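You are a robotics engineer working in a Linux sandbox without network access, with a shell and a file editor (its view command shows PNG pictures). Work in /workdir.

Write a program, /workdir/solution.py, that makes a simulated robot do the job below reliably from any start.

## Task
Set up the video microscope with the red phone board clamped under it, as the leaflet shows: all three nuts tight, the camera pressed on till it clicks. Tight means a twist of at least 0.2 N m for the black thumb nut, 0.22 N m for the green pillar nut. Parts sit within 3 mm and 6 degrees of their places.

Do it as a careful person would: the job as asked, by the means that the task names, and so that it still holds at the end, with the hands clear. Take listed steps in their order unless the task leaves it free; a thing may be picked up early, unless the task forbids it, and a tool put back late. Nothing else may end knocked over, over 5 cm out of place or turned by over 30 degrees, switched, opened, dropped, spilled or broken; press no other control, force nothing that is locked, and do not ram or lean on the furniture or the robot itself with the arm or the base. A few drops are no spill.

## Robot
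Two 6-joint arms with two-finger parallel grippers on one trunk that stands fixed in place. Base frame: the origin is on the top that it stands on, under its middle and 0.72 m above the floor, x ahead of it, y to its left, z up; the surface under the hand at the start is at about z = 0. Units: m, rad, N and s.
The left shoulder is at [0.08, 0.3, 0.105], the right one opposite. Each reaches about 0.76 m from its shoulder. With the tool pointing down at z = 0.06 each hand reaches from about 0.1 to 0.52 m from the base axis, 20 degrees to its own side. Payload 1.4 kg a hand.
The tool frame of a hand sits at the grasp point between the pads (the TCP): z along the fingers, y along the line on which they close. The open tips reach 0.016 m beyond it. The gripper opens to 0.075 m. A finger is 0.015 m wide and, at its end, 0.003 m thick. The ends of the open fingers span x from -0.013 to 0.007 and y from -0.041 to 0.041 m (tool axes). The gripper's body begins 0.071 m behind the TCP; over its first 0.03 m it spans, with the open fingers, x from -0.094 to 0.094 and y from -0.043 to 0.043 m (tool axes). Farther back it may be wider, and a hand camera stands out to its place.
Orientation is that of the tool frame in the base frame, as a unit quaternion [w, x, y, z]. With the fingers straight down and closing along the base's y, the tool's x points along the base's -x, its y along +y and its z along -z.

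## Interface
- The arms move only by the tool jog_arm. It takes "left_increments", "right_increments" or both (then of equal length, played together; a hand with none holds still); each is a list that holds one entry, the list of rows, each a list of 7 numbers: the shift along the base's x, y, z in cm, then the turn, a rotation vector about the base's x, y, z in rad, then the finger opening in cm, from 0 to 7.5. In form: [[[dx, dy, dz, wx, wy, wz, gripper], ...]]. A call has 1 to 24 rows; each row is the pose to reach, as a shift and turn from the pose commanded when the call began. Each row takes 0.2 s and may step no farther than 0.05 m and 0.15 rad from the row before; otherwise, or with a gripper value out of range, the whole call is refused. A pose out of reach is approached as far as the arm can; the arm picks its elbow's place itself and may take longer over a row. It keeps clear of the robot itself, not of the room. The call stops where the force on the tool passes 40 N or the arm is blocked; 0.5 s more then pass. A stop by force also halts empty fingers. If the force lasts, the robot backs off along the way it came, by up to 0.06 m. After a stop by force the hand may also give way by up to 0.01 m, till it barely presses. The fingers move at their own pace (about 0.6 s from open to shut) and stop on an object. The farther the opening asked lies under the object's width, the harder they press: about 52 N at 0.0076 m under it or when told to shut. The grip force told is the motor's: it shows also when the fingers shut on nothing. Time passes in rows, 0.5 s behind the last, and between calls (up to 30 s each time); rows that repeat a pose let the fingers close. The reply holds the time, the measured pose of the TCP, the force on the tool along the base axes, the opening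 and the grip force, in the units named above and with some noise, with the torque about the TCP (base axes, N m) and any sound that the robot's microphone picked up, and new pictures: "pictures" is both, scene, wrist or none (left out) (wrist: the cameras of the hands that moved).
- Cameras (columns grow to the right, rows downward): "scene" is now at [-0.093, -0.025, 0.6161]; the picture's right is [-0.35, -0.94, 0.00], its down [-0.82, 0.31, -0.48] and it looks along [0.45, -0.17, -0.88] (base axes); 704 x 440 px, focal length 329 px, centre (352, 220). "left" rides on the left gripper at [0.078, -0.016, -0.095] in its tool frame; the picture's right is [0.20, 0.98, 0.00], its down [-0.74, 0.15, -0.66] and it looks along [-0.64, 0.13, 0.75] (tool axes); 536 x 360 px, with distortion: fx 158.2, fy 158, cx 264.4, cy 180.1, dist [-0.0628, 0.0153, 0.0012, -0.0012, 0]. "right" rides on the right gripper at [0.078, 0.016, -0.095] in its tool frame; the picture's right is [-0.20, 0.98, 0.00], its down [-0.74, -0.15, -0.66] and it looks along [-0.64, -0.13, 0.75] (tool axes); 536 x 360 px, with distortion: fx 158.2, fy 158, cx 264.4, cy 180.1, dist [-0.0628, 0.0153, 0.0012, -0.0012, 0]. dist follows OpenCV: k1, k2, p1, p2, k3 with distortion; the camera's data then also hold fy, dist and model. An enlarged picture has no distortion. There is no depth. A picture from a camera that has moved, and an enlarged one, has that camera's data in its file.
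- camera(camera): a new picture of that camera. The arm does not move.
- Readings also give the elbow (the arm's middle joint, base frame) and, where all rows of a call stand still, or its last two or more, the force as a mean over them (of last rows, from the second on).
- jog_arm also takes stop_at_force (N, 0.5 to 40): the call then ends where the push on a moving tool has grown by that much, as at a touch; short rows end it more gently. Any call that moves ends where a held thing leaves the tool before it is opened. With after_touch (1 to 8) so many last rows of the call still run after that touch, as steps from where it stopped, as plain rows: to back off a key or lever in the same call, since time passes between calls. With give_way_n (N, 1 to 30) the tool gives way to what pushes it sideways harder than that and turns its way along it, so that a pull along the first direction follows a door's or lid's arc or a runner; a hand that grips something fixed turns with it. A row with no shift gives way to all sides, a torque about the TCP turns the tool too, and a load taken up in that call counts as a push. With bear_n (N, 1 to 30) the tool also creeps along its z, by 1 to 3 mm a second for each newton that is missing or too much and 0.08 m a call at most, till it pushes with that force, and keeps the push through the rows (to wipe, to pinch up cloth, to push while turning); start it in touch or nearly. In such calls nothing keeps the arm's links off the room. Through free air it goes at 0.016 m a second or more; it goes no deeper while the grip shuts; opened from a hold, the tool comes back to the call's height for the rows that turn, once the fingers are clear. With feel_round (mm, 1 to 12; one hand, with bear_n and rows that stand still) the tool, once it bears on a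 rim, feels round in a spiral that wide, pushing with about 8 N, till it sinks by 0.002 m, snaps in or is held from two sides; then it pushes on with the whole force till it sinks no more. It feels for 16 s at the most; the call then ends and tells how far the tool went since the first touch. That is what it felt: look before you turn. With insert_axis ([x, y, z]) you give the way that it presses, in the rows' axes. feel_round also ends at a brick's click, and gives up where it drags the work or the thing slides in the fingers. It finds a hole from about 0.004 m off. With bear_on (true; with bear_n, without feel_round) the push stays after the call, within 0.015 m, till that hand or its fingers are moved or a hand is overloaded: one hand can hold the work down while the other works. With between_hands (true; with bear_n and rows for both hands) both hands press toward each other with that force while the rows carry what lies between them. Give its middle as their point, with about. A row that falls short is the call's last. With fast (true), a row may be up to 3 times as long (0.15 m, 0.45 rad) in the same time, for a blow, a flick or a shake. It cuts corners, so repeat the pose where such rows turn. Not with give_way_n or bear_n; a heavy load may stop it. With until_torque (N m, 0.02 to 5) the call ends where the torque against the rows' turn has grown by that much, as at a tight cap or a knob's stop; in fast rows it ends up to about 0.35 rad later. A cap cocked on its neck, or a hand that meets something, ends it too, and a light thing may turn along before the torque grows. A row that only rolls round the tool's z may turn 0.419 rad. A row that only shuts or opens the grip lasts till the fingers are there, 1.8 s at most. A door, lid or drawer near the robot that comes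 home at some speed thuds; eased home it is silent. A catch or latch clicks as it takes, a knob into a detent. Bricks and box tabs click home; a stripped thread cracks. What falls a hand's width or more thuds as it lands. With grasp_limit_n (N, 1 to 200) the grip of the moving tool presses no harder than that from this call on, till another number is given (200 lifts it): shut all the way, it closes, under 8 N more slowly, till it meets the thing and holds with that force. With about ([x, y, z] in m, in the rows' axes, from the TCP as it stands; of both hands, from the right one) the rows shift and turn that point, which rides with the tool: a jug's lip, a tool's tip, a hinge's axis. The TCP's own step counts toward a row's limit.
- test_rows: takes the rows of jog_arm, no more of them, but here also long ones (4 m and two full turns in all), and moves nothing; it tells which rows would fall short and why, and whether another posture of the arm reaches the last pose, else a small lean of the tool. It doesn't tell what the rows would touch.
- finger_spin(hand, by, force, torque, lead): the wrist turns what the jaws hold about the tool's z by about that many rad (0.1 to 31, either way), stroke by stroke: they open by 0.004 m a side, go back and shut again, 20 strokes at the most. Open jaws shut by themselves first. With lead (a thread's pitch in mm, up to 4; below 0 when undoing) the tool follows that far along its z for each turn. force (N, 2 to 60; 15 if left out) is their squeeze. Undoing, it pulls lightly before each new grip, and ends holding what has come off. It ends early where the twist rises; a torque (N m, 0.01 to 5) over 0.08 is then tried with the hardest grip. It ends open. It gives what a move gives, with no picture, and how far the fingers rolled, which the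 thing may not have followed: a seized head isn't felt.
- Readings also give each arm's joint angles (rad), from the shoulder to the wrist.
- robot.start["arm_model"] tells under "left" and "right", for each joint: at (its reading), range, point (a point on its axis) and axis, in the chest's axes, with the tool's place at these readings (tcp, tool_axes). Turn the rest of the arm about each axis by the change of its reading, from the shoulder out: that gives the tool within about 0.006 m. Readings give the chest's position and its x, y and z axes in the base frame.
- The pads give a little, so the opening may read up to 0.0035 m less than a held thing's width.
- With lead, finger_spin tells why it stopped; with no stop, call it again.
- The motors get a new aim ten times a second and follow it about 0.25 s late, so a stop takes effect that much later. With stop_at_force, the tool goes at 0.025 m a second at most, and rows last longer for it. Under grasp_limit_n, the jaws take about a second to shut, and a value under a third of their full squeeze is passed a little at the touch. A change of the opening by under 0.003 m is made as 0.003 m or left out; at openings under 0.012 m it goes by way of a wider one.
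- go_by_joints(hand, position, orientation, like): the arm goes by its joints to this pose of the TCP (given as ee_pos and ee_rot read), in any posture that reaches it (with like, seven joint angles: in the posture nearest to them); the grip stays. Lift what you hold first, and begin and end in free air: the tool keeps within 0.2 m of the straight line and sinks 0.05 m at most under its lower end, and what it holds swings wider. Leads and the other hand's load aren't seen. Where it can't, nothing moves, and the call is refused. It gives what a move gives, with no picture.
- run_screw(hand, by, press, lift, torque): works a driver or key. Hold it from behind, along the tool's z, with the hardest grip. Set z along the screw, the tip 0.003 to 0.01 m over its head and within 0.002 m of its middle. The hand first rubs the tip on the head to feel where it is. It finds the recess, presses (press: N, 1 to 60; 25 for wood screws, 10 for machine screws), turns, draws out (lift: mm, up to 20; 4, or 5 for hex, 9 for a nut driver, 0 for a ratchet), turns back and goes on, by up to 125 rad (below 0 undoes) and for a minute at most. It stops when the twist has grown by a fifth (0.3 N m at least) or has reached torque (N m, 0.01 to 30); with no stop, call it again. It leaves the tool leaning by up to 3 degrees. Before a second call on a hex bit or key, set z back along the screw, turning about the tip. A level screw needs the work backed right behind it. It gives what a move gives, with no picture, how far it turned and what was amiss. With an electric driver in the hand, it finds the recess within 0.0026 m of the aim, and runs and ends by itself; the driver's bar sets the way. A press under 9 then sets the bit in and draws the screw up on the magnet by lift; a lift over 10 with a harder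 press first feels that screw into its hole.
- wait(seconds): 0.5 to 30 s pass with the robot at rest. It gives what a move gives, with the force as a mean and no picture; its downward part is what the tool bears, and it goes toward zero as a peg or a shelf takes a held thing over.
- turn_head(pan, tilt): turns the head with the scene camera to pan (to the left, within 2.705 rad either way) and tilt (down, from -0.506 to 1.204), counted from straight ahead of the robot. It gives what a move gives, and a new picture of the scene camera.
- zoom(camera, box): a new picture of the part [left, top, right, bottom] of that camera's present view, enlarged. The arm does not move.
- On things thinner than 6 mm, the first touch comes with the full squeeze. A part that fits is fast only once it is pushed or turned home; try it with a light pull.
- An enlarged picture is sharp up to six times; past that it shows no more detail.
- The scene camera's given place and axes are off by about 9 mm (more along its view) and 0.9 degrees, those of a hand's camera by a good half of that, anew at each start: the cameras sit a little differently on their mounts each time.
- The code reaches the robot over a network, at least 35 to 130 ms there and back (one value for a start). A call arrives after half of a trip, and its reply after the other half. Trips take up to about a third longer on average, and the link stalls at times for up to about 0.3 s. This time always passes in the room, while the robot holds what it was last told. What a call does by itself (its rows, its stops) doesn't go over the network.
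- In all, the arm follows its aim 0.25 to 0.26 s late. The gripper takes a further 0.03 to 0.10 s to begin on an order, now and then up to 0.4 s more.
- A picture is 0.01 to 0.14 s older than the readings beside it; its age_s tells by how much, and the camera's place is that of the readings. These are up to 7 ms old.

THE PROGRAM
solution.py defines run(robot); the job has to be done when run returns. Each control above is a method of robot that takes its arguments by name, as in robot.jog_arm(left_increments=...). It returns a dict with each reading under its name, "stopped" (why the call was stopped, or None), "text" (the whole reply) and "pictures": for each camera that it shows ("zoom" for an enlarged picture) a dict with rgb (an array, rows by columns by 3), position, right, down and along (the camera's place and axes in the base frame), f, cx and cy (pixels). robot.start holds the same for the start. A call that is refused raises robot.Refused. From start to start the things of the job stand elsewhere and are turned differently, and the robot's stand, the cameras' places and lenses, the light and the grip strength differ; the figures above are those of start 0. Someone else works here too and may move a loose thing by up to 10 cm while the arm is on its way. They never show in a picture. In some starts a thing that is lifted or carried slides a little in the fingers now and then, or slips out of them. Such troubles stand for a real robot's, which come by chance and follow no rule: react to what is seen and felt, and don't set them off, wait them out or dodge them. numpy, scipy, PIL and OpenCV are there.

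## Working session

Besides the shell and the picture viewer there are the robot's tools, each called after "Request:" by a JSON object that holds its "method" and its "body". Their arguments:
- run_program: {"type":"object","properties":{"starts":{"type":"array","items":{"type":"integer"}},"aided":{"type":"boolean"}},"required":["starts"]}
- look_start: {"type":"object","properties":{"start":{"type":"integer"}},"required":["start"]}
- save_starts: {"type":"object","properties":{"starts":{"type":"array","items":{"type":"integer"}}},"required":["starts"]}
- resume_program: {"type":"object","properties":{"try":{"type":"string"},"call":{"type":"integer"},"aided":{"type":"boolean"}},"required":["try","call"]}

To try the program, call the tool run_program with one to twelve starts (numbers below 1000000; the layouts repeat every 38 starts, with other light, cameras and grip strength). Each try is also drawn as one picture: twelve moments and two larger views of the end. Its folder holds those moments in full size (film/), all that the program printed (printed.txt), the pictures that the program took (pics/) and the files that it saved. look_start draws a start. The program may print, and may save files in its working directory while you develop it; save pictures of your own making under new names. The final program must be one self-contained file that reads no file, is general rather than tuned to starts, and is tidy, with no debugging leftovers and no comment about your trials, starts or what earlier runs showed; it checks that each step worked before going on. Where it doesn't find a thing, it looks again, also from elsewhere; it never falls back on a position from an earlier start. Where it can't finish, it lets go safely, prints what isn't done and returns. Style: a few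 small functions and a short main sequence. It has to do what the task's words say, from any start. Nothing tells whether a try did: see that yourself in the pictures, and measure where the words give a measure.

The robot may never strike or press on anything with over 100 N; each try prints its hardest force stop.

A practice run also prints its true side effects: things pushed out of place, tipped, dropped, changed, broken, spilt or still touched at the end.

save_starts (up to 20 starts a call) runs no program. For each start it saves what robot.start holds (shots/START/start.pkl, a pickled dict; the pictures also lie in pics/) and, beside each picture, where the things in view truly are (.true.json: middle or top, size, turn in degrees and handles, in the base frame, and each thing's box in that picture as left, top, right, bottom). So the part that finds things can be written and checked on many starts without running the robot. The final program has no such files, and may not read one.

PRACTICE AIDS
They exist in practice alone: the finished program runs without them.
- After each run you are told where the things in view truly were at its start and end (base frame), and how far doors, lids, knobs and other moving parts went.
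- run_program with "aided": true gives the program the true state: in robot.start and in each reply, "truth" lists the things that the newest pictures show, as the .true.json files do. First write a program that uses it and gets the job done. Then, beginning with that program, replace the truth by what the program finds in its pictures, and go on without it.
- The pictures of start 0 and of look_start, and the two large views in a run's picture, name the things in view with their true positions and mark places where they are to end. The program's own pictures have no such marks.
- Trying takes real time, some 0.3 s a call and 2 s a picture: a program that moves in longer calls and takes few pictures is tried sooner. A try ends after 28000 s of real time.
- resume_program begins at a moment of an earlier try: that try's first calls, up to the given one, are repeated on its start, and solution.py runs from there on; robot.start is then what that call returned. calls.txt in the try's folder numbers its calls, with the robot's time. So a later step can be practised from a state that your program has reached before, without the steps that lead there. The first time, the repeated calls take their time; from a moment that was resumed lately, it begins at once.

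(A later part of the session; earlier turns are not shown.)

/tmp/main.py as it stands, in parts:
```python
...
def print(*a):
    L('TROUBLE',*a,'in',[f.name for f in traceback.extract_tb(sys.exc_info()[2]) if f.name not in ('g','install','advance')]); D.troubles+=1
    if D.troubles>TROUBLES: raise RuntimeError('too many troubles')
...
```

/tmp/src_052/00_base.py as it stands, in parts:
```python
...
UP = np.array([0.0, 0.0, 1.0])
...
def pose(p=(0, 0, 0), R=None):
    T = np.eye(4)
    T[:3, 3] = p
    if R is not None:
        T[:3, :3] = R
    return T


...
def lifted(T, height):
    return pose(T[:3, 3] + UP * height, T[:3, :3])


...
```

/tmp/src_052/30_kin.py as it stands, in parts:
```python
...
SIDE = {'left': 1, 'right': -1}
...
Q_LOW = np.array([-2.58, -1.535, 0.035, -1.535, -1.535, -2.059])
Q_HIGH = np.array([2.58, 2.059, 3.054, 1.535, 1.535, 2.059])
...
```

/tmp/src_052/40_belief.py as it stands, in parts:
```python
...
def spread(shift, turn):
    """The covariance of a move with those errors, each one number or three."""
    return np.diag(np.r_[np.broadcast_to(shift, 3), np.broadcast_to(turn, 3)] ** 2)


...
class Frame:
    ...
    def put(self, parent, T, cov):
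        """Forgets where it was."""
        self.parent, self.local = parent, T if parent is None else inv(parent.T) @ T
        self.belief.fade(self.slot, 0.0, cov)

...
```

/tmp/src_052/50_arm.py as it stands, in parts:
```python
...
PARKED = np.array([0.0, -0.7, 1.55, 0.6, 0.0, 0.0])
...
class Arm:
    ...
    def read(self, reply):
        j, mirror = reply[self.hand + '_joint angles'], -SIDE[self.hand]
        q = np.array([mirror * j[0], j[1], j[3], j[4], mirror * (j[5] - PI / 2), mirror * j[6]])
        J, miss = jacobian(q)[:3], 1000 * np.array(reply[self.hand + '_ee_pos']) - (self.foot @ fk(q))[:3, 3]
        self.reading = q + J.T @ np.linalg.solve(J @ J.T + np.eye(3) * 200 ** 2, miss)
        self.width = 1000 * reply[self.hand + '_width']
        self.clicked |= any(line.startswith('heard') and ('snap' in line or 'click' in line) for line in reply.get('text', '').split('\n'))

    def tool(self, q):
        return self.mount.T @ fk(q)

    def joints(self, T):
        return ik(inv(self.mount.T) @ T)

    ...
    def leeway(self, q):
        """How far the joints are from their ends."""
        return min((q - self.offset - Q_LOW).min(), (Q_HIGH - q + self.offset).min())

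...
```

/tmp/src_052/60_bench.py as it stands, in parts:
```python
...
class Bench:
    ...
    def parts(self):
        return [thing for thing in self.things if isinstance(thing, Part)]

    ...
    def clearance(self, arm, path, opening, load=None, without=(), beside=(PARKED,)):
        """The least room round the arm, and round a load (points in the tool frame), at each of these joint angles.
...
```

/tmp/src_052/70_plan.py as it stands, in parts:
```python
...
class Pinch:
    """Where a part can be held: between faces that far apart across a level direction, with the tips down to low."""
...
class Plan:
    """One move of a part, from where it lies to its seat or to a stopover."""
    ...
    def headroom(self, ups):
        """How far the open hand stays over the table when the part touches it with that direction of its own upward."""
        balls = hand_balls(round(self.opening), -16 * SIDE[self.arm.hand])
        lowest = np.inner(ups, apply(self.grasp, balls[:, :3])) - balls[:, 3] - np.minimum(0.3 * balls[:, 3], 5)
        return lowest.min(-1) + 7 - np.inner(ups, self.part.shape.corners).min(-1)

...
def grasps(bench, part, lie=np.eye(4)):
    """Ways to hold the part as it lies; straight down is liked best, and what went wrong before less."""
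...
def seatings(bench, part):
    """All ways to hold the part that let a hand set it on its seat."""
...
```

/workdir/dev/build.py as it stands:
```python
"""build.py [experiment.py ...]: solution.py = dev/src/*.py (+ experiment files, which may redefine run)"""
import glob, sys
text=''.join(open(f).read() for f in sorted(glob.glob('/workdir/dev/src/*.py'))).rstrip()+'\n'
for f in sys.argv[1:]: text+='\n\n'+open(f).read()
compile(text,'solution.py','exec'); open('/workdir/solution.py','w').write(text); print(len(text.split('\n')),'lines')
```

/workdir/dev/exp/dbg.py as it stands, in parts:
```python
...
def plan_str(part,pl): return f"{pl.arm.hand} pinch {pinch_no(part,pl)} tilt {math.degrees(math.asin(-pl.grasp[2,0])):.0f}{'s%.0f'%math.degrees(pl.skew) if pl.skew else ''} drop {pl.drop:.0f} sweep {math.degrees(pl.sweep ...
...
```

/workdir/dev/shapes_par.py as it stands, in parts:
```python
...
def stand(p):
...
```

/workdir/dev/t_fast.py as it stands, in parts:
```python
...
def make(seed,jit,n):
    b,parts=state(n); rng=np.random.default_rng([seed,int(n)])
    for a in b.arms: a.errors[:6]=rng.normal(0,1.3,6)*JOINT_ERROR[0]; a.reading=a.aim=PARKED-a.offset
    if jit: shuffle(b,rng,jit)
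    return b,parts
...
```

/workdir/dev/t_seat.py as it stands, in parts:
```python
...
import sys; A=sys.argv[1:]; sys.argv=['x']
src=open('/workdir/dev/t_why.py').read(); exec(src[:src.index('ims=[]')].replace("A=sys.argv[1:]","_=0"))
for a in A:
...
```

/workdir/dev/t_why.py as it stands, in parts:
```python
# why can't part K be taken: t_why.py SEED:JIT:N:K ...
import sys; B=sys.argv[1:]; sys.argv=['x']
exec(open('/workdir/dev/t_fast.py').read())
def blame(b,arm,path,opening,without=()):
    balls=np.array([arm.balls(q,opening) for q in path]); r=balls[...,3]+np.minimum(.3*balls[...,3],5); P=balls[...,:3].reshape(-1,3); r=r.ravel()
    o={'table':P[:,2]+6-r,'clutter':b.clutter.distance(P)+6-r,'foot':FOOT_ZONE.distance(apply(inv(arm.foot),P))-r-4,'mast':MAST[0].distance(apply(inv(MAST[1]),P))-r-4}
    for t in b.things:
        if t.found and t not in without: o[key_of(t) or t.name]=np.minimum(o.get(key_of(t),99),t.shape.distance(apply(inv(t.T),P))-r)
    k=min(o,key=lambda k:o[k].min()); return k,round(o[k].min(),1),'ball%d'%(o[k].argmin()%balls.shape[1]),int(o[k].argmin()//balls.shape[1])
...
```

```bash
cd /workdir; sed -n 12,20p dev/sum.py | cut -c1-260; sed -n 25,70p dev/t_plan.py | cut -c1-260; cat dev/src/30*
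```

```text
            if out and out[-1].startswith('FAILED'): out[-1]='FAILED '+l.strip()[:150] if l.strip() else out[-1]
            continue
        c,t,s=int(m[1]),int(m[2]),m[3]
        if s.startswith('====='):
            g=re.match(r'===== (.*) (left|right) pinch (\d+) tilt (\S+) drop (\d+) sweep (\d+) cost ([\d.]+) (\S*)',s)
            out.append(f"\n  {short(g[1])}@{c} {g[2][0]}{g[3]}t{g[4]}"+(f'd{g[5]}' if g[5]!='0' else '')+(' '+g[8][:4] if g[8] not in('','from') else '')); taps=0; t0=t
        elif s.startswith('WIGGLE'): taps+=1
        elif s.startswith(('TAMP','ROCK')): out.append(s[:4].lower())
        elif s.startswith('SLIDE') and float(s.split()[-1])>8: out.append('fell'+s.split()[-1])
    if not ((h>8)&(h<72)).any():
        rows=np.arange(len(h))[:,None]; tall=h==72; behind=rows-np.maximum.accumulate(np.where(~tall,rows,-99)); last=np.flatnonzero((~tall).any(1)).max()-3
        cols=np.flatnonzero((~tall).any(0)); inner=np.zeros(h.shape,bool); inner[:last,cols[0]+3:cols[-1]-3]=True
        b.clutter.set_heights(np.where(tall&(behind<15)&inner,2*behind+2,h))
    return b,parts
def dry():
    global screw_down,print,choose,check,tamp,wiggle
    def send(s,path,**k):
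        for a,c in zip([s.target]+list(path),path):
            g=gap(s.tool(a),s.tool(c))
            if norm(g[:3])>50 or norm(g[3:])>0.15: OUT.append(f'!ROW({norm(g[:3]):.0f},{norm(g[3:]):.2f})')
        if len(path): s.reading=s.aim=path[-1]-s.offset
        D.rows+=len(path)+3; s.width=s.opening or s.width; s.clicked=True
    def grip(s,o,*a): s.opening=o; s.width=o or D.plan.pinch.width-1.5
    Arm.send,Arm.grip,Arm.settle=send,grip,_settle; Bench.look=lambda s,c,things,*a:things
    def screw_down(plan): plan.part.loose=False
    def print(*a): OUT.append('!'+str(a[0]).replace('; trying again','')[:60])
    _c=choose; _a=attend
    def att(b,pl):
        t=time.time(); _a(b,pl); o=pl.arm.other; w=o.camera.T[:3,3]-pl.part.seat.T[:3,3]-UP*pl.part.seat.entry
        if os.environ.get('ATT'): OUT.append('!parked' if np.abs(o.q-PARKED).max()<.1 else f'+{key_of(pl.part)[:3]} {norm(w):.0f}/{math.degrees(math.asin(unit(w)[2])):.0f} {time.time()-t:.0f}s')
    globals()['attend']=att
    def choose(b,p):
        t=time.time(); D.plan=pl=_c(b,p); t=time.time()-t; q=pl.part
        OUT.append(('' if q is p else '+')+f"{key_of(q)[:4]} {pl.arm.hand[0]}{pinch_no(q,pl)}t{math.degrees(math.asin(-pl.grasp[2,0])):.0f}"+(f' lean{math.degrees(pl.lean):.0f}' if pl.lean else ' LIE' if pl.stopover is not None and pl.stopover[2,2]<.7 else '')
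    def check(b,pl): p=pl.part; p.put(p.seat.host,p.seat.T,spread(.3,.003)); p.seated=p.found=True
if ARGS:
    S=[(n,state(n)) for n in ARGS]; dry(); import builtins
    for n,(b,parts) in S:
        OUT=[]; t0=time.time(); D.rows=0
        for p in parts:
            try:
                if not p.found: OUT.append(key_of(p)+' unknown'); raise Trouble('')
                install(b,p)
            except (Trouble,Hopeless) as t: OUT.append('!!'+str(t)); p.put(p.seat.host,p.seat.T,spread(.3,.003)); p.seated=p.found=True; [setattr(a,'held',None) for a in b.arms]
        out=[o for k,o in enumerate(OUT) if o not in OUT[max(k-2,0):k]]
        builtins.print(n,b.stand.T[:2,3].round(),f'{math.degrees(yaw_of(b.stand.T)):.0f}deg {time.time()-t0:.0f}s rows {D.rows}:',', '.join(o for o in out if os.environ.get('ALL') or re.search(r'[!+[]|VIA| c|k-?\d|t-[3-9]|t70',o)),flush=True)
# ---------------------------------------------------------------- kinematics

SIDE = {'left': 1, 'right': -1}
SHOULDER, UPPER_ARM, FOREARM, FOREARM_BEND, WRIST, HAND = 105.0, 264.0, 252.2, 0.2405, 74.0, np.array([44.0, 0.0, 166.3])
Q_LOW = np.array([-2.58, -1.535, 0.035, -1.535, -1.535, -2.059])
Q_HIGH = np.array([2.58, 2.059, 3.054, 1.535, 1.535, 2.059])
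LEVERAGE = np.repeat([1.0, 160.0], 3)             # weighs a turn of the tool against a shift


def links(q):
    """The shoulder, elbow, wrist and hand points, and the tool's pose, at these joint angles, as seen from the arm's foot."""
    R = rz(q[0])
    shoulder = SHOULDER * UP + 20 * R[:, 0]
    elbow = shoulder + UPPER_ARM * (R @ ry(q[1])[:, 2])
    wrist = elbow + FOREARM * (R @ ry(q[1] + q[2] - FOREARM_BEND)[:, 2])
    R = R @ ry(q[1] + q[2] + q[3])
    root = wrist + WRIST * R[:, 2]
    R = R @ rx(q[4]) @ rz(q[5])
    return shoulder, elbow, wrist, root, pose(root + R @ HAND, R)


def fk(q):
    return links(q)[4]


def ik(T):
    """Joint angles for that tool pose (limits are not checked), or None out of reach."""
    w = T[:3, 3] - T[:3, :3] @ HAND - SHOULDER * UP
    turn = math.atan2(w[1], w[0])
    M = rz(-turn) @ T[:3, :3]
    pitch = math.atan2(M[0, 2], M[2, 2]) % (2 * PI)
    out, up = math.hypot(w[0], w[1]) - 20 - WRIST * math.sin(pitch), w[2] - WRIST * math.cos(pitch)
    c = (out * out + up * up - UPPER_ARM ** 2 - FOREARM ** 2) / (2 * UPPER_ARM * FOREARM)
    if abs(c) > 1:
        return None
    bend = math.acos(c)
    lean = math.atan2(out, up) - math.atan2(FOREARM * math.sin(bend), UPPER_ARM + FOREARM * c)
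    bend += FOREARM_BEND
    return np.array([turn, lean, bend, pitch - lean - bend, -math.asin(np.clip(M[1, 2], -1, 1)), math.atan2(M[1, 0], M[1, 1])])


def jacobian(q):
    """The tool's move (shift, turn) for each joint's turn."""
    shoulder, elbow, wrist, root, T = links(q)
    R = rz(q[0])
    axes = np.array([UP, R[:, 1], R[:, 1], R[:, 1], R @ ry(q[1] + q[2] + q[3])[:, 0], T[:3, 2]])
    points = np.array([shoulder - 20 * R[:, 0], shoulder, elbow, wrist, root, root])
    return np.c_[np.cross(axes, T[:3, 3] - points), axes].T


def joint_steps(a, b, step, turn):
    """Joint angles from a to b, close enough that the tool goes and turns no farther than that between two."""
    speeds = [jacobian(a + (b - a) * share) @ (b - a) for share in (0, 0.25, 0.5, 0.75, 1)]
    count = max(max(norm(v[:3]) / step, norm(v[3:]) / turn, np.abs(b - a).max() / 0.2) for v in speeds)
    return list(np.linspace(a, b, int(count) + 2))


def joint_moves(q, moves, damping):
    """Turns of the joints that move the tool about so, without the large ones that a stretched arm would need."""
    J = jacobian(q) * LEVERAGE[:, None]
    return moves * LEVERAGE @ J @ np.linalg.inv(J.T @ J + damping ** 2 * np.eye(6))
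```

```bash
cd /workdir; cat dev/src/50*
```

```text
# ---------------------------------------------------------------- arms and cameras

# How far the joints may be from their readings: for good, in one posture, and after one move.
JOINT_ERROR = np.array([[15, 15, 18, 35, 35, 50], [4, 4, 5, 7, 7, 7], [1.8, 0.6, 0.6, 1, 1.5, 2]]) / 1000
SWAY = np.diag((3 * JOINT_ERROR[1]) ** 2)                              # and now and then, as after a touch
PARKED = np.array([0.0, -0.7, 1.55, 0.6, 0.0, 0.0])
STIFFNESS = np.array([80, 80, 80, 10, 10, 10]) * 1000.0                # of the joints, in N mm per rad
SHAKE = 0.011, -0.009, 0.007, -0.005, 0.0035, -0.002, 0, 0
MOST_SAG, WIDE_OPEN, FULL_SQUEEZE = 12.0, 75.0, 200


class Stopped(Trouble):
    """A move ended before its last row."""


class Arm:
    """One arm. Its poses and joint angles are true ones, as far as they are known, not those that it reads."""

    def __init__(self, robot, belief, hand):
        self.robot, self.belief, self.hand = robot, belief, hand
        self.errors, self.slot = np.zeros(18), belief.claim(self, np.diag(JOINT_ERROR.ravel() ** 2))
        self.foot = pose((60, 300 * SIDE[hand], 0))
        self.mount = Frame(belief, None, self.foot, spread(3.5, (0.012, 0.012, 0)))
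        self.other, self.held, self.held_width, self.clicked = None, None, 0.0, False
        self.read(robot.start)
        self.aim, self.sag, self.opening = self.reading, np.zeros(6), WIDE_OPEN
        self.camera = Camera(robot, belief, hand, self, spread(4.5, 0.006))

    def read(self, reply):
        j, mirror = reply[self.hand + '_joint angles'], -SIDE[self.hand]
        q = np.array([mirror * j[0], j[1], j[3], j[4], mirror * (j[5] - PI / 2), mirror * j[6]])
        J, miss = jacobian(q)[:3], 1000 * np.array(reply[self.hand + '_ee_pos']) - (self.foot @ fk(q))[:3, 3]
        self.reading = q + J.T @ np.linalg.solve(J @ J.T + np.eye(3) * 200 ** 2, miss)
        self.width = 1000 * reply[self.hand + '_width']
        self.clicked |= any(line.startswith('heard') and ('snap' in line or 'click' in line) for line in reply.get('text', '').split('\n'))

    def tool(self, q):
        return self.mount.T @ fk(q)

    def joints(self, T):
        return ik(inv(self.mount.T) @ T)

    @property
    def offset(self):
        return self.errors.reshape(3, 6).sum(0)

    @property
    def q(self):
        return self.reading + self.offset

    @property
    def T(self):
        return self.tool(self.q)

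    @property
    def target(self):
        """Where the joints would come to rest if nothing held them back."""
        return self.aim + self.offset - self.sag

    @property
    def aimed(self):
        return self.tool(self.target)

    def nudge(self, change):
        self.errors = self.errors + change

    def slope(self):
        H = lever(self.T[:3, 3] - self.mount.T[:3, 3]) @ self.mount.slope()
        H[:, self.slot] = np.tile(jacobian(self.q), 3)
        return H

    def loosen(self, cov):
        self.belief.fade(slice(self.slot.start + 6, self.slot.start + 12), 1.0, cov)

    def leeway(self, q):
        """How far the joints are from their ends."""
        return min((q - self.offset - Q_LOW).min(), (Q_HIGH - q + self.offset).min())

    def nimble(self, q):
        """Whether the arm is well away from its ends, from full stretch, and from having its hand over its own foot."""
        return self.leeway(q) > 0.015 and q[2] > 0.44 and links(q)[3] @ rz(q[0])[:, 0] > 45

    def solve(self, T, margin=0.02):
        q = self.joints(T)
        return q if q is not None and self.leeway(q) > margin and q[2] > 0.45 else None

    def eased(self, T, point):
        """The pose T, leant outward a little about that point if it is too high or too far for the arm."""
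        axis = unit(np.cross(UP, apply(T, -HAND) - self.foot[:3, 3]))
        for lean in np.arange(0, 0.17, 0.02):
            leant = pose(point, rot(-lean * axis)) @ pose(-point) @ T
            if (q := self.solve(leant, 0.03)) is not None and q[2] > 0.6:
                return leant
        return T

    def raised(self, T, height):
        return self.eased(lifted(T, height), T[:3, 3] + UP * height)

    def take(self, reply):
        """Takes in the readings after a move; the arm that holds still creeps, too."""
        for arm in (self, self.other):
            before = arm.reading
            arm.read(reply)
            move = gap(fk(before), fk(arm.reading))
            kept = np.repeat([1, math.exp(-(norm(move[:3]) / 250) ** 2 - (norm(move[3:]) / 0.7) ** 2), 0], 6)
            arm.errors *= kept
            arm.belief.fade(arm.slot, kept, np.diag(JOINT_ERROR.ravel() ** 2 * (1 - kept ** 2)))

    def send(self, path, **options):
        """Runs through these joint angles, one row each."""
        while path:
            aims, begin = [q - self.offset + self.sag for q in path[:24]], fk(self.aim)
            lead = joint_steps(self.aim, aims[0], 46.0, 0.142)[1:-1]
            aims, path = (lead + aims)[:24], path[24 - len(lead):]
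            rows = [[*map(float, gap(begin, fk(q)) * (0.1, 0.1, 0.1, 1, 1, 1)), self.opening / 10] for q in aims]
            try:
                reply = self.robot.jog_arm(**{self.hand + '_increments': [rows]}, **options)
            except self.robot.Refused as refusal:
                raise Trouble(f'a move was refused: {refusal}') from refusal
            self.take(reply)
            self.aim = aims[-1]
            stop = reply['stopped'] or 'out of reach' in reply['text'] and 'a pose was out of reach'
            if stop:
                self.aim = self.reading
                self.take(self.robot.wait(seconds=1.0))
            if self.held and not self.opening and self.width < self.held_width - 5:
                lost, self.held = self.held, None
                lost.lose()
                raise Trouble(f'the {lost.name} slipped out of the fingers')
            if stop or 'leant on' in reply['text']:
                raise Stopped(stop or 'the arm touched something')

    def along(self, T, step=25.0, turn=0.1, start=None):
        """Joint angles on the straight line to T."""
        start = self.aimed if start is None else start
        way = gap(start, T)
        count = int(max(norm(way[:3]) / step, norm(way[3:]) / turn)) + 1
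        path = [self.solve(moved(start, way * (k + 1) / count), -0.01) for k in range(count)]
        if any(q is None for q in path):
            raise Trouble('a pose is out of reach')
        return path

    def line(self, T, step=25.0, **options):
        self.send(self.along(T, step), **options)

    def swing(self, *stops):
        """Goes straight in joint angles from each stop to the next, slowing down at each."""
        self.sag = np.zeros(6)
        path = [self.target]
        for stop in stops:
            steps = joint_steps(path[-1], stop, 32.0, 0.13)
            path += [(3 * steps[0] + steps[1]) / 4, *steps[1:-1], (steps[-2] + 3 * stop) / 4, stop]
        self.send(path[1:])

    def glide(self, T):
        """Goes to T and ends with a dying shake, which keeps friction from leaving an error and moves the tool as little as can be."""
        path = self.along(T, 12.0)
        J = jacobian(path[-1])[:3] * np.array([[1], [1], [2]])
        signs = min(product((1, -1), (1.3,), (1.3, -1.3), *[(1, -1)] * 3), key=lambda s: norm(J @ s))
        self.send(path + [path[-1] + size * np.array(signs) for size in SHAKE])

    def settle(self, T, within):
        """Goes to T through free air, and allows from then on for the sag that shows there. Gives how far off it ends."""
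        for _ in range(3):
            self.glide(T)
            miss = gap(self.T, T)
            if max(norm(miss[:3] / within), norm(miss[3:]) / (0.01 * np.max(within))) < 1:
                break
            self.sag = self.sag + 0.85 * joint_moves(self.q, miss, 35.0)
            self.sag *= MOST_SAG / max(norm(jacobian(self.q) @ self.sag * LEVERAGE), MOST_SAG)
        return norm(miss[:3])

    def pushing(self, T, point, force):
        """The joint angles to aim at, for the tool to stand at T and push that point straight down with that force."""
        q = self.along(T, start=T)[0]
        return q - force * (lever(point - T[:3, 3]) @ jacobian(q))[2] / STIFFNESS

    def relax(self):
        """Stops pushing."""
        self.line(self.T, 6.0)

    def grip(self, opening, squeeze=FULL_SQUEEZE):
        self.opening, self.sag = opening, np.zeros(6)
        with suppress(Stopped):
            self.send([self.target] * (3 if squeeze == FULL_SQUEEZE else 8), grasp_limit_n=squeeze)

    def bodies(self, q):
        """The arm at those joint angles, as shapes with their poses; the fingers come first, the foot last."""
        shoulder, elbow, _, root, T = links(q)
        frames = [T, T] + [pose(point, rz(q[0]) @ ry(q[1:k].sum())) for point, k in ((root, 4), (elbow, 3), (shoulder, 2))]
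        shapes = fingers(round(self.width), 1.5), PALM, WRIST_MOTOR, FORE_LINK, UPPER_LINK
        return [*zip(shapes, self.mount.T @ frames), (FOOT, self.foot)]

    def spine(self, q):
        """Points along the upper arm, the forearm and the hand at those joint angles."""
        shoulder, elbow, wrist, root, T = links(q)
        return apply(self.foot, np.r_[np.linspace(shoulder, elbow, 5)[:-1], np.linspace(elbow, wrist, 4), np.linspace(root, T[:3, 3], 4)])

    def balls(self, q, opening):
        """Balls that fill the arm at those joint angles, eight for its forearm and wrist first."""
        _, elbow, wrist, root, T = links(q)
        hand, motor = hand_balls(round(opening), -16 * SIDE[self.hand]), pose(root, rz(q[0]) @ ry(q[1:4].sum()))
        centres = np.r_[np.linspace(elbow, wrist, 6), apply(motor, [(-69, 0, -2), (-64, 0, -20)]), apply(T, hand[:, :3])]
        return np.c_[apply(self.mount.T, centres), np.r_[np.linspace(55, 42, 6), 34, 34, hand[:, 3]]]


class Camera(Frame):
    def __init__(self, robot, belief, name, parent, cov):
        self.robot, self.name, self.lens = robot, name, robot.start['pictures'][name]
        super().__init__(belief, parent, inv(parent.T) @ told_pose(self.lens), cov)
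        self.size = np.array(self.lens['rgb'].shape[1::-1])

    def pixels(self, points):
        """Where the points lie in its whole picture."""
        v = apply(inv(self.T), points)
        v = np.clip(v[:, :2] / np.maximum(v[:, 2:], 1.0), -2, 2)
        k1, k2 = self.lens['dist'][:2] if 'dist' in self.lens else (0, 0)
        r2 = dots(v, v)[:, None]
        return v * (1 + k1 * r2 + k2 * r2 ** 2) * self.lens['f'] + (self.lens['cx'], self.lens['cy'])

    def recall(self, view):
        view.T = self.T

    def face(self, points):
        """Whether any of the points lie in its picture."""
        return (np.abs(self.pixels(points) / self.size - 0.5) < 0.47).all(1).any()

    def enlarge(self, corner, size):
        box = [int(round(v)) for v in (*corner, *(corner + size))]
        return self.robot.zoom(camera=self.name, box=box)['pictures']['zoom']

    def zoom(self, points, margin=8.0):
        """An enlarged picture of the points."""
        pixels = np.clip(self.pixels(points), 0, self.size)
        lo, hi = pixels.min(0), pixels.max(0)
        margin *= self.lens['f'] / norm(np.mean(points, 0) - self.T[:3, 3])
        size = self.size * np.clip(((hi - lo + 2 * margin) / self.size).max(), 1 / 6, 0.8)
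        return View(self.enlarge(np.clip((lo + hi - size) / 2, 0, self.size - size), size), self.T)


class Head(Camera):
    """The scene camera; it rides on the pose that the robot tells for it."""

    def __init__(self, robot, belief):
        self.told = told_pose(robot.start['pictures']['scene'])
        super().__init__(robot, belief, 'scene', Frame(belief, None, self.told, spread(0, 0)), spread(8.0, 0.012))

    def turn(self, pan, tilt=1.0):
        picture = self.robot.turn_head(pan=pan, tilt=tilt)['pictures']['scene']
        self.parent.local = self.told = told_pose(picture)
        self.loosen(spread(0.2, 0.0005))
        return picture

    def mosaic(self, pan, points, times=3):
        """The whole view at that pan, pieced together from enlarged pictures where the points lie."""
        whole = self.turn(pan)
        rgb = cv2.resize(np.ascontiguousarray(whole['rgb']), None, fx=times, fy=times)
        whole = dict(whole, rgb=rgb, **{key: whole[key] * times for key in ('f', 'cx', 'cy')})
        pixels, tile = self.pixels(points), self.size / times
        for cell in np.unique(pixels[((pixels > 0) & (pixels < self.size)).all(1)] // tile, axis=0):
            part = self.enlarge(np.clip(cell * tile - 2, 0, self.size - tile - 4), tile + 4)
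            k, (x, y), (width, height) = whole['f'] / part['f'], (cell * self.size).astype(int), self.size
            M = np.c_[np.eye(2) * k, [whole[c] - 0.5 - k * (part[c] - 0.5) - at for c, at in (('cx', x), ('cy', y))]]
            piece, plain = cv2.warpAffine(part['rgb'], M, (width, height), borderMode=cv2.BORDER_REPLICATE), rgb[y:y + height, x:x + width]
            plain[:] = np.minimum(piece * (plain.mean((0, 1)) / piece.mean((0, 1))), 255)
        return View(whole, self.T)

    def recall(self, view):
        """Takes the head to stand as it did for that view."""
        self.parent.local = view.told
        view.T = self.T

    def face(self, points):
        """Turns to the points, unless they are well in view."""
        self.parent.local, point = self.told, points.mean(0)
        if np.abs(self.pixels(point[None])[0] / self.size - 0.5).max() > 0.33:
            way = point - self.T[:3, 3]
            self.turn(math.atan2(way[1], way[0]), float(np.clip(math.atan2(-way[2], norm(way[:2])), 0.6, 1.15)))
        return True
```

```bash
cd /workdir; sed -i 's/pinch (\\d+) tilt/pinch (\\w+) tilt/' dev/sum.py; python3 dev/sum.py 052 | sed -n '/^052_start33/,$p' | tr -d '\n' | sed 's/052_/\n052_/g; s/  */ /g' | sed -E 's/(brack@[0-9]+ r0t0 STOP (far[^ ]*[^)]*\) )?){4,}/brack... /' | cut -c1-1500; for n in 16 17 18 19; do ls -d runs/*_start$n/views.pkl | tail -1; done
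```

```text
052_start33 STAND [ 280. -135.] 0 cradl@55 r0t0 !65 the teal cradle slipped out of the fingers in [deliver, lift, lift, line, send, send] SEARCH teal cradle FOUND teal cradle [136. 26. 7.] up -1.00 views 1 cradl@69 lw56t-50 lean !75 the teal cradle is not where it was in [fetch, make_sure] |cradl l0t20 |board r0t10 |clamp r0t0 |clamp r0t10 |thumb r0t0 monit@328 r0t58 STOP |thumb l0t45 long@454 l0t58d24 rock fell24 ok lamp@512 r0t20d60 fell62 ok orang@554 l0t0 STOP orang@575 r0t20d36 fell35 ok |focus r0t30 |brack r0t30 washe@706 r0t30 far#444r(-9.1 -2.4 2.7 ) far#454l(-3.7 6.7 -0.7 ) ok |green r0t30 lens@857 r0t-20 far#535r(-0.6 -54.4 2.6 ) !862 the zoom lens is not where it was in [fetch, make_sure] |lens r0t-20 |camer r0t20 monit@949 l4t58 ok (0.6 -0.2 -1.7) DONE cpu 248 20:02:24 1941s
052_start34 MISSING ['right gold clamp', 'orange spacer'] SEARCH right gold clamp FOUND right gold clamp [567. 195. -0.] up 1.00 views 7 SEARCH orange spacer FOUND orange spacer [501. 20. -0.] up 1.00 views 4 STAND [278. 17.] 0 |cradl l0t0 |board l0t0 |clamp l0t-10 clamp@244 l0t30 STOP clamp@266 l0t0 ok taps2 |thumb l0t30 |thumb l0t0 long@479 l0t56d24 rock fell25 ok |lamp r0t58 orang@601 l0t30s-14 STOP orang@623 l0t45d12 fell13 ok focus@668 r0t0 STOP |focus r0t45 brack@732 r2t0 STOP |brack l1t40 |washe r0t40 green@837 r0t40 ok (-0.1 -0.2 1.3) |lens r0t45 |camer l0t58 monit@1026 r0t53 ok (0.2 -0.2 -2.1) DONE cpu 331 20:04:05 1993s
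052_start35 STAND [ 284. -379.] 1 |cradl r0t0 |board r0t-10 |clamp r0t10 |clamp r0t0 |thumb r0t0 |thumb r0t0 long@414 r0t62 rock ok lamp@477 r0t20d60 fell58 ok orang@520 r0t20d36 far#380s(12.1 -8.8 -10.2 ) fell36 ok |focus r0t40 brack@610 r0t0 STOP |brack r2t50 |washe r0t20 |green r0t30 |lens r0t45 |camer r0t45 monit@914 l1t70 STOP monit@936 r5t40 far#656l(0.9 -1.9 4.5 ) ok taps3 (0.2 -0.8 -2.3) DONE cpu 278 20:04:06 1949s
052_start36 MISSING ['right thumb nut'] SEARCH right thumb nut FOUND right thumb nut [ 417. -302. -0.] up 1.00 views 1 STAND [ 278. -282.] 0 cradl@58 r1t-10 STOP |cradl r0t0 board@110 r0t30 BAD (1.5 -0.3 0.9) ok clamp@198 r0t10 rock ok clamp@240 r0t0 ok (0.2 -0.8 -1.4) |thumb r0t0 thumb@372 r0t0 ok taps2 long@474 r0t62 rock ok lamp@537 r0t58 far#376s(-2.1 1.5 1.3 ) ok orang@591 r0t45d12 far#398r(30.6 43.2 1.4 ) !596 the orange spacer is not where it was in [fetch, make_sure] |orang r0t56 |focus r0t40 brack... !945 the monitor bracket could not be put in its place FAILED <run_path>.Hopeless: the monitor bracket could not be put in its place
052_start37 STAND [280. 14.] 0 cradl@53 l0t-20 STOP |cradl l0t0 |board l0t0 |clamp r0t20 clamp@212 l0t20 !219 the right gold clamp is not where it was in [fetch, make_sure] SEARCH right gold clamp FOUND right gold clamp [407. 91. -0.] up 1.00 views 2 camer@226 l0t10 STOP |clamp l1t0 |thumb l0t30 |thumb l0t10 long@475 l0t62 rock ok |lamp r0t58 orang@596 r0t45d12 fell13 ok focus@643 r0t0 STOP |focus r0t40 brack@706 r0t30 far#466r(2.7 4.2 -1.7 ) rock !747 the monitor bracket does not go down in [deliver, slide, slide] ok (1.7 0.7 0.1) |washe r0t30 |green r0t40 |lens l0t45 camer@941 l0t20 far#632l(-0.0 1.3 -27.2 ) !954 the blue camera has slid too far in the fingers in [deliver, carry, allow_for_slide] camer@965 l0t40 !977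 the blue camera slipped out of the fingers in [deliver, carry, travel, swing, swing, send, send] SEARCH blue camera FOUND blue camera [149. -95. 21.] up 0.00 views 2 camer@986 r0t70s14 !1002 the fingers did not shut on the blue camera in [fetch, take_hold] camer@1003 l0t-50 !1009 the blue camera is not where it was in [fetch, make_sure] SEARCH blue camera FOUND blue camera [ 199. -170. 21.] up 0.03 views 2 |camer l0t-60 monit@1070 l0t50 far#707r(6.1 -8.8 -1.8 ) ok DONE cpu 407 20:09:01 2181s
runs/043_start16/views.pkl
runs/045_start17/views.pkl
runs/045_start18/views.pkl
runs/046_start19/views.pkl
```

```bash
cd /workdir; python3 dev/build.py; export OMP_NUM_THREADS=1; (timeout 570 python3 dev/t_fast.py 3 0 30 29 31 32 33 16 17 > /tmp/o0 2>&1 & timeout 570 python3 dev/t_fast.py 3 0 36 34 35 37 18 19 > /tmp/o1 2>&1; wait); cat /tmp/o0 /tmp/o1 | cut -c1-330
```

```text
2540 lines
3 0 36 [ 279. -280.] 34s 30: crad r0t-20 c2.2, brac r0t0 VIA, !!the monitor bracket could not be put in its place[ 266. -623.] 89, !!no hand can reach the place of the monitor[ 629. -200.] 21
3 0 34 [278.  17.] 42s 17: focu r0t0 VIA, brac r2t-30
```

```bash
cd /workdir; ls dev/cache | sort -n | tr '\n' ' '; cat > /tmp/s1.py <<'E'
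import sys; B=sys.argv[1:]; sys.argv=['x']
exec(open('/workdir/dev/t_why.py').read().replace('B=sys.argv[1:]','B0=B; B=[]'))
n,k=B0[0],int(B0[1]); b,parts=make(3,0,n); p=parts[k]
for a in b.arms: a.errors[:]=0; a.reading=a.aim=PARKED.copy()
for q in parts[:k]: q.put(q.seat.host,q.seat.T,spread(.3,.003)); q.seated=q.found=True
for pl in seatings(b,p)[:12]: builtins.print(plan_str(p,pl),'side',np.round(pl.grasp[:3,0],1),'headroom %.0f'%pl.headroom(UP))
builtins.print('---')
res=[]
for pl in grasps(b,p):
    T=p.seat.T; tool=T@pl.grasp; arm=pl.arm; s=p.seat
    qs=[arm.joints(lifted(tool,h)) for h in (0,s.snug+4,s.entry+6)]
    if any(q is None for q in qs): continue
    lee=min(arm.leeway(q) for q in qs); j=int(np.argmin(np.minimum(qs[1]-Q_LOW,Q_HIGH-qs[1])))
    if lee>-0.25 and pl.headroom(UP)>0: res.append((lee,f'{plan_str(p,pl)[:26]} x{np.round(pl.grasp[:3,0],1)} lee {lee:.2f} j{j} q2 {min(q[2] for q in qs):.2f} room {b.clearance(arm,qs,pl.pinch.width+8,without=[p]).min():.0f} {blame(b,arm,qs,pl.pinch.width+8,[p])}'))
for r in sorted(res,reverse=True)[:int(B0[2])]: builtins.print(r[1])
E
OMP_NUM_THREADS=1 python3 /tmp/s1.py 36 10 30
```

```text
0.z 1.z 2.z 3.z 4.z 5.z 6.z 7.z 8.z 9.z 10.z 11.z 12.z 13.z 14.z 15.z 16.z 18.z 19.z 20.z 21.z 22.z 23.z 24.z 25.z 26.z 27.z 28.z 29.z 30.z 31.z 32.z 33.z 34.z 35.z 36.z 37.z left pinch 0 tilt 70 drop 0 sweep 0 cost 1.0 side [-0.   0.3 -0.9] headroom -26
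---
right pinch 2 tilt -30 dro x[-0.  -0.9  0.5] lee -0.12 j3 q2 1.40 room -9 ('stand', np.float64(-8.9), 'ball82', 0)
right pinch 2 tilt -40 dro x[-0.  -0.8  0.6] lee -0.13 j3 q2 1.46 room -13 ('stand', np.float64(-13.3), 'ball86', 0)
right pinch 2 tilt -20 dro x[-0.  -0.9  0.3] lee -0.14 j3 q2 1.33 room -1 ('stand', np.float64(-1.0), 'ball77', 0)
right pinch 2 tilt -10 dro x[-0.  -1.   0.2] lee -0.16 j3 q2 1.27 room 12 ('stand', np.float64(12.0), 'ball96', 0)
right pinch 2 tilt 30 drop x[-0.   0.9 -0.5] lee -0.17 j3 q2 1.22 room 16 ('stand', np.float64(16.5), 'ball106', 0)
right pinch 2 tilt 20 drop x[-0.   0.9 -0.3] lee -0.17 j3 q2 1.17 room 21 ('stand', np.float64(21.5), 'ball106', 0)
right pinch 2 tilt 40 drop x[-0.   0.8 -0.6] lee -0.18 j3 q2 1.27 room 12 ('stand', np.float64(11.8), 'ball108', 0)
right pinch 1 tilt -10 dro x[-0.  -1.   0.2] lee -0.19 j3 q2 1.24 room 5 ('stand', np.float64(5.1), 'ball36', 0)
right pinch 1 tilt -20 dro x[-0.  -0.9  0.3] lee -0.19 j3 q2 1.28 room 4 ('stand', np.float64(3.9), 'ball41', 0)
right pinch 2 tilt 10 drop x[-0.   1.  -0.2] lee -0.19 j3 q2 1.14 room 39 ('stand', np.float64(38.7), 'ball106', 0)
right pinch 0 tilt -10 dro x[-0.   1.   0.2] lee -0.19 j3 q2 1.24 room 2 ('focus', np.float64(2.0), 'ball11', 0)
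right pinch 1 tilt 0 drop  x[-0. -1. -0.] lee -0.20 j3 q2 1.21 room 9 ('stand', np.float64(9.1), 'ball36', 0)
right pinch 2 tilt 0 drop  x[-0. -1. -0.] lee -0.20 j3 q2 1.21 room 20 ('stand', np.float64(20.0), 'ball71', 0)
right pinch 0 tilt 0 drop  x[-0.  1. -0.] lee -0.20 j3 q2 1.21 room 2 ('focus', np.float64(1.7), 'ball11', 0)
right pinch 2 tilt 45 drop x[-0.   0.7 -0.7] lee -0.20 j3 q2 1.29 room 14 ('stand', np.float64(13.7), 'ball94', 0)
right pinch 0 tilt -20 dro x[-0.   0.9  0.3] lee -0.20 j3 q2 1.27 room 2 ('focus', np.float64(2.3), 'ball11', 0)
right pinch 1 tilt -30 dro x[-0.  -0.9  0.5] lee -0.20 j3 q2 1.33 room 3 ('stand', np.float64(2.8), 'ball36', 0)
right pinch 0 tilt 0 drop  x[-0. -1. -0.] lee -0.21 j3 q2 1.18 room 2 ('focus', np.float64(1.7), 'ball8', 0)
right pinch 1 tilt 10 drop x[-0.   1.  -0.2] lee -0.21 j3 q2 1.17 room 14 ('focus', np.float64(14.2), 'ball13', 0)
right pinch 1 tilt 0 drop  x[-0.  1. -0.] lee -0.21 j3 q2 1.17 room 12 ('focus', np.float64(12.5), 'ball13', 0)
right pinch 0 tilt 10 drop x[-0.  -1.  -0.2] lee -0.21 j3 q2 1.17 room 2 ('focus', np.float64(1.9), 'ball10', 0)
right pinch 1 tilt 20 drop x[-0.   0.9 -0.3] lee -0.22 j3 q2 1.17 room 15 ('focus', np.float64(15.4), 'ball19', 0)
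right pinch 0 tilt -30 dro x[-0.   0.9  0.5] lee -0.22 j3 q2 1.31 room 2 ('focus', np.float64(2.5), 'ball11', 0)
right pinch 2 tilt 0 drop  x[-0.  1. -0.] lee -0.22 j3 q2 1.11 room 40 ('stand', np.float64(50.0), 'ball10', 0)
right pinch 0 tilt -10 dro x[-0.  -1.   0.2] lee -0.23 j3 q2 1.18 room 2 ('focus', np.float64(2.0), 'ball8', 0)
right pinch 0 tilt 20 drop x[-0.  -0.9 -0.3] lee -0.23 j3 q2 1.17 room 2 ('focus', np.float64(2.2), 'ball10', 0)
right pinch 2 tilt 50 drop x[-0.   0.6 -0.8] lee -0.23 j3 q2 1.31 room 5 ('stand', np.float64(5.0), 'ball109', 0)
right pinch 0 tilt 10 drop x[-0.   1.  -0.2] lee -0.23 j3 q2 1.17 room 2 ('focus', np.float64(1.9), 'ball13', 0)
right pinch 1 tilt -40 dro x[-0.  -0.8  0.6] lee -0.23 j3 q2 1.38 room -0 ('stand', np.float64(-0.3), 'ball41', 0)
right pinch 1 tilt -10 dro x[-0.   1.   0.2] lee -0.23 j3 q2 1.17 room 13 ('focus', np.float64(13.0), 'ball13', 0)
```

```bash
cd /workdir; cat > /tmp/s2.py <<'E'
import sys; B=sys.argv[1:]; sys.argv=['x']
exec(open('/workdir/dev/t_why.py').read().replace('B=sys.argv[1:]','B0=B; B=[]'))
n,k=B0[0],int(B0[1]); b,parts=make(3,0,n); p=parts[k]
b.stand.put(None,pose((277,-285,0)),spread(.1,.001))
for a in b.arms: a.errors[:]=0; a.reading=a.aim=PARKED.copy()
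for q in parts[:k]: q.put(q.seat.host,q.seat.T,spread(.3,.003)); q.seated=q.found=True
PIN=[Pinch(30,2,24),*[Pinch(20.8,lo,24,0,(0,-y)) for y in (45,85,110,125,135) for lo in (-4,2)]] if k==10 else [Pinch(14,lo,hi,0,(0,y)) for lo,hi in((12,40),(20,50),(24,78),(40,78),(55,78)) for y in (-50,-35,0,35,50)]
res=[]
for arm,pin,side,tilt in product(b.arms,PIN,(1,-1),np.radians(range(-90,91,5))):
    g=pose((0,0,0))@pin.tool(side,tilt) if tilt<0.9 else replace(pin,high=pin.high).tool(side,tilt)
    pl=Plan(p,arm,pin,g,0); tool=p.seat.T@g; s=p.seat; hs=(8*(k==15),s.snug-4,s.snug+4,s.entry+6)
    qs=[arm.joints(lifted(tool,h)) for h in hs]
    if any(q is None for q in qs) or min(q[2] for q in qs)<.45: continue
    lee=[arm.leeway(q) for q in qs]; j=int(np.argmin(np.minimum(qs[2]-Q_LOW,Q_HIGH-qs[2])))
    if lee[2]<-0.25: continue
    room=b.clearance(arm,qs,pin.width+8,without=[p]).min()
    if room>0: res.append((lee[2],arm.hand,f'{arm.hand} y{pin.at[1]} lo{pin.low} t{math.degrees(tilt):.0f} z{np.round(g[:3,2],1)} lee {np.round(lee,2)} j{j} q2 {min(q[2] for q in qs):.2f} room {room:.0f} head {pl.headroom(UP):.0f}'))
for hand in SIDE:
    for r in [r for r in sorted(res,reverse=True) if r[1]==hand][:int(B0[2])]: builtins.print(r[2])
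E
export OMP_NUM_THREADS=1; (python3 /tmp/s2.py 36 10 9 > /tmp/o0 & python3 /tmp/s2.py 36 15 12 > /tmp/o1; wait); cat /tmp/o0; echo; cat /tmp/o1
```

```text
left y-45 lo2 t90 z[ 0. -1.  0.] lee [0.96 0.96 0.96 0.9 ] j4 q2 0.94 room 4 head -77
left y-45 lo-4 t90 z[ 0. -1.  0.] lee [0.96 0.96 0.96 0.9 ] j4 q2 0.94 room 4 head -77
left y0.0 lo2 t75 z[ 0.  -1.  -0.3] lee [0.95 0.95 0.94 0.79] j2 q2 0.82 room 8 head -40
left y0.0 lo2 t80 z[ 0.  -1.  -0.2] lee [0.93 0.93 0.93 0.93] j4 q2 1.01 room 8 head -53
left y0.0 lo2 t85 z[ 0.  -1.  -0.1] lee [0.92 0.92 0.92 0.92] j4 q2 1.15 room 8 head -65
left y0.0 lo2 t90 z[ 0. -1.  0.] lee [0.91 0.91 0.91 0.91] j4 q2 1.26 room 8 head -77
left y-45 lo2 t85 z[ 0.  -1.  -0.1] lee [0.96 0.91 0.87 0.74] j2 q2 0.78 room 4 head -65
left y-45 lo-4 t85 z[ 0.  -1.  -0.1] lee [0.96 0.91 0.87 0.74] j2 q2 0.78 room 4 head -65
left y0.0 lo2 t70 z[ 0.  -0.9 -0.3] lee [0.87 0.79 0.73 0.47] j2 q2 0.50 room 8 head -26
right y-135 lo-4 t-25 z[-0.  -0.4 -0.9] lee [ 0.19  0.13  0.1  -0.01] j3 q2 1.45 room 4 head 3
right y-135 lo2 t-30 z[-0.  -0.5 -0.9] lee [ 0.19  0.13  0.1  -0.02] j3 q2 1.47 room 1 head 9
right y-135 lo-4 t30 z[ 0.  -0.5 -0.9] lee [ 0.18  0.12  0.09 -0.03] j3 q2 1.27 room 1 head 3
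right y-135 lo-4 t-20 z[-0.  -0.3 -0.9] lee [ 0.17  0.11  0.08 -0.04] j3 q2 1.41 room 8 head 3
right y-135 lo2 t-25 z[-0.  -0.4 -0.9] lee [ 0.17  0.11  0.08 -0.04] j3 q2 1.42 room 4 head 9
right y-135 lo-4 t25 z[ 0.  -0.4 -0.9] lee [ 0.16  0.1   0.07 -0.06] j3 q2 1.23 room 6 head 3
right y-135 lo2 t30 z[ 0.  -0.5 -0.9] lee [ 0.16  0.1   0.06 -0.06] j3 q2 1.23 room 2 head 9
right y-125 lo-4 t25 z[ 0.  -0.4 -0.9] lee [ 0.15  0.09  0.05 -0.07] j3 q2 1.23 room 6 head 3
right y-135 lo2 t-20 z[-0.  -0.3 -0.9] lee [ 0.15  0.08  0.05 -0.07] j3 q2 1.37 room 8 head 9

left y50 lo20 t90 z[ 0. -1.  0.] lee [0.95 0.95 0.95 0.95] j4 q2 1.01 room 10 head -51
left y50 lo12 t90 z[ 0. -1.  0.] lee [0.95 0.95 0.95 0.95] j4 q2 1.04 room 3 head -61
left y35 lo12 t90 z[ 0. -1.  0.] lee [0.94 0.92 0.89 0.88] j2 q2 0.92 room 1 head -61
left y50 lo12 t85 z[ 0.  -1.  -0.1] lee [0.94 0.92 0.88 0.88] j2 q2 0.91 room 7 head -49
left y50 lo55 t90 z[ 0. -1.  0.] lee [0.93 0.9  0.86 0.85] j2 q2 0.89 room 20 head -23
left y50 lo40 t90 z[ 0. -1.  0.] lee [0.93 0.9  0.86 0.85] j2 q2 0.89 room 20 head -23
left y50 lo24 t90 z[ 0. -1.  0.] lee [0.93 0.9  0.86 0.85] j2 q2 0.89 room 20 head -23
left y35 lo20 t90 z[ 0. -1.  0.] lee [0.91 0.88 0.85 0.84] j2 q2 0.88 room 8 head -51
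left y50 lo20 t85 z[ 0.  -1.  -0.1] lee [0.9  0.88 0.84 0.83] j2 q2 0.86 room 14 head -39
left y35 lo12 t85 z[ 0.  -1.  -0.1] lee [0.8  0.78 0.73 0.72] j2 q2 0.76 room 7 head -49
left y35 lo55 t90 z[ 0. -1.  0.] lee [0.78 0.75 0.71 0.69] j2 q2 0.73 room 10 head -23
left y35 lo40 t90 z[ 0. -1.  0.] lee [0.78 0.75 0.71 0.69] j2 q2 0.73 room 10 head -23
right y-50 lo12 t-30 z[-0.  -0.5 -0.9] lee [0.09 0.07 0.04 0.03] j3 q2 1.52 room 2 head 19
right y-50 lo12 t40 z[ 0.  -0.6 -0.8] lee [0.09 0.07 0.03 0.02] j3 q2 1.38 room 2 head 19
right y-50 lo20 t-35 z[-0.  -0.6 -0.8] lee [0.08 0.06 0.02 0.02] j3 q2 1.53 room 2 head 27
right y-50 lo12 t35 z[ 0.  -0.6 -0.8] lee [0.08 0.05 0.02 0.01] j3 q2 1.34 room 2 head 19
right y-50 lo12 t-25 z[-0.  -0.4 -0.9] lee [0.07 0.05 0.02 0.01] j3 q2 1.48 room 2 head 19
right y-50 lo20 t45 z[ 0.  -0.7 -0.7] lee [ 0.07  0.04  0.01 -0.  ] j3 q2 1.38 room 1 head 27
right y-50 lo24 t-35 z[-0.  -0.6 -0.8] lee [ 0.06  0.04  0.01 -0.  ] j3 q2 1.51 room 6 head 31
right y-50 lo20 t-30 z[-0.  -0.5 -0.9] lee [ 0.06  0.04  0.   -0.  ] j3 q2 1.48 room 7 head 27
right y-50 lo20 t40 z[ 0.  -0.6 -0.8] lee [ 0.06  0.03 -0.   -0.01] j3 q2 1.34 room 10 head 27
right y-50 lo12 t30 z[ 0.  -0.5 -0.9] lee [ 0.06  0.03 -0.   -0.01] j3 q2 1.30 room 2 head 19
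right y-35 lo12 t-25 z[-0.  -0.4 -0.9] lee [ 0.05  0.02 -0.01 -0.02] j3 q2 1.47 room 2 head 19
right y-50 lo24 t45 z[ 0.  -0.7 -0.7] lee [ 0.05  0.03 -0.01 -0.02] j3 q2 1.36 room 5 head 31
```

```bash
cd /workdir; sed -i 's/    if room>0: res/    if room>0 and pl.headroom(UP)>-3: res/; s/range(-90,91,5)/range(60,91,2)/' /tmp/s2.py; OMP_NUM_THREADS=1 python3 /tmp/s2.py 36 15 40 | grep -E "lo55"; grep -E "grip|see#|slipped|TEXT|settle" runs/052_start33/dbg.txt | sed -n '/^\[5[89] /,/^\[66 /p' | cut -c1-170 | head -14;  sed -n '/^\[69 108s\] =====/,/^\[78 /p' runs/052_start29/dbg.txt | cut -c1-170
```

```text
right y-50 lo55 t60 z[ 0.  -0.9 -0.5] lee [-0.1  -0.12 -0.16 -0.17] j3 q2 1.31 room 1 head 38
right y-35 lo55 t60 z[ 0.  -0.9 -0.5] lee [-0.18 -0.21 -0.25 -0.26] j3 q2 1.28 room 1 head 38
[59 110s] see#37 r teal cradle: ok sc 0.90 n 253 moved (-4.4 2.1 1.6 | 0.4 0.8 0.4) sd (3.1 3.5 2.5 | 0.7 0.6 1.3) px/mm 2.1
[60 112s]   settle r 1 calls, miss (-0.2 0.5 0.2 | -0.0 0.1 0.2) F [0.  0.4 0.1] sag 
[61 112s] see#38 r teal cradle: ok sc 0.91 n 327 moved (0.6 0.1 0.2 | 0.2 -0.0 -0.2) sd (1.4 1.2 0.7 | 0.3 0.4 1.2) px/mm 2.5
[62 115s]   settle r 1 calls, miss (0.2 0.0 -0.5 | 0.1 0.2 -0.1) F [-0.7  0.   0.5] sag 
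[63 119s]   grip (0, 6) width 54.6 squeeze 8.7
[64 120s] TEXT jog_arm ['stopped in row 4 (right hand): the held thing left the tool; the commanded pose is now the measured one']
[65 122s] TROUBLE the teal cradle slipped out of the fingers; trying again in ['deliver', 'lift', 'lift', 'line', 'send', 'send']
[66 124s]   grip (69,) width 69.4 squeeze 0.0
[69 108s] ===== teal cradle left pinch 0 tilt 0s-14 drop 0 sweep 0 cost 1.6 STOPOVER [200. 190.] from [187. 198.   0.] cpu 7
[71 125s] see#36 l teal cradle: ok sc 0.96 n 249 moved (-1.2 1.9 0.6 | 0.5 0.2 -0.2) sd (2.9 2.9 1.7 | 0.6 0.6 1.3) px/mm 2.1
[72 127s]   settle l 1 calls, miss (-0.4 0.2 -0.2 | 0.1 0.2 -0.1) F [ 0.5  0.1 -0.3] sag 
[73 127s] see#37 l teal cradle: ok sc 0.95 n 344 moved (0.2 -0.1 0.0 | 0.0 -0.1 0.1) sd (1.2 1.2 0.6 | 0.3 0.3 1.2) px/mm 2.6
[74 130s]   settle l 1 calls, miss (-0.2 -0.3 -0.5 | -0.0 0.1 0.1) F [ 0.6  0.9 -0.2] sag 
[75 133s]   grip (0, 6) width 60.8 squeeze 3.4
[76 136s] TEXT jog_arm ['stopped in row 5 (left hand): the held thing left the tool; the commanded pose is now the measured one']
[77 138s] TROUBLE the teal cradle slipped out of the fingers; trying again in ['lift', 'lift', 'line', 'send', 'send']
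[78 140s]   grip (75.0,) width 75.2 squeeze 0.2
```

```bash
cd /workdir; OMP_NUM_THREADS=1 python3 dev/t_why.py 3:0:29:0 3:0:33:0 3:0:36:0 3:0:30:0; python3 - <<'E'
import cv2
im=cv2.imread('/workdir/m.png'); cv2.imwrite('/workdir/m.png',im)
E
```

```text
Traceback (most recent call last):
  File "/workdir/dev/t_why.py", line 30, in <module>
    why(b,p); im=top(b,p); cv2.putText(im,a,(4,16),0,0.6,(255,255,255),2); ims.append(im)
    ~~~^^^^^
  File "/workdir/dev/t_why.py", line 16, in why
    for pl in grasps(b,p,TILTS):
              ~~~~~~^^^^^^^^^^^
  File "/workdir/dev/src/70_plan.py", line 212, in grasps
    upright, pinches = lie[2, 2] > 0.7, [lying for pinch in part.pinches for lying in pinch.lying(lie)]
                       ~~~^^^^^^
IndexError: too many indices for array: array is 1-dimensional, but 2 were indexed
```

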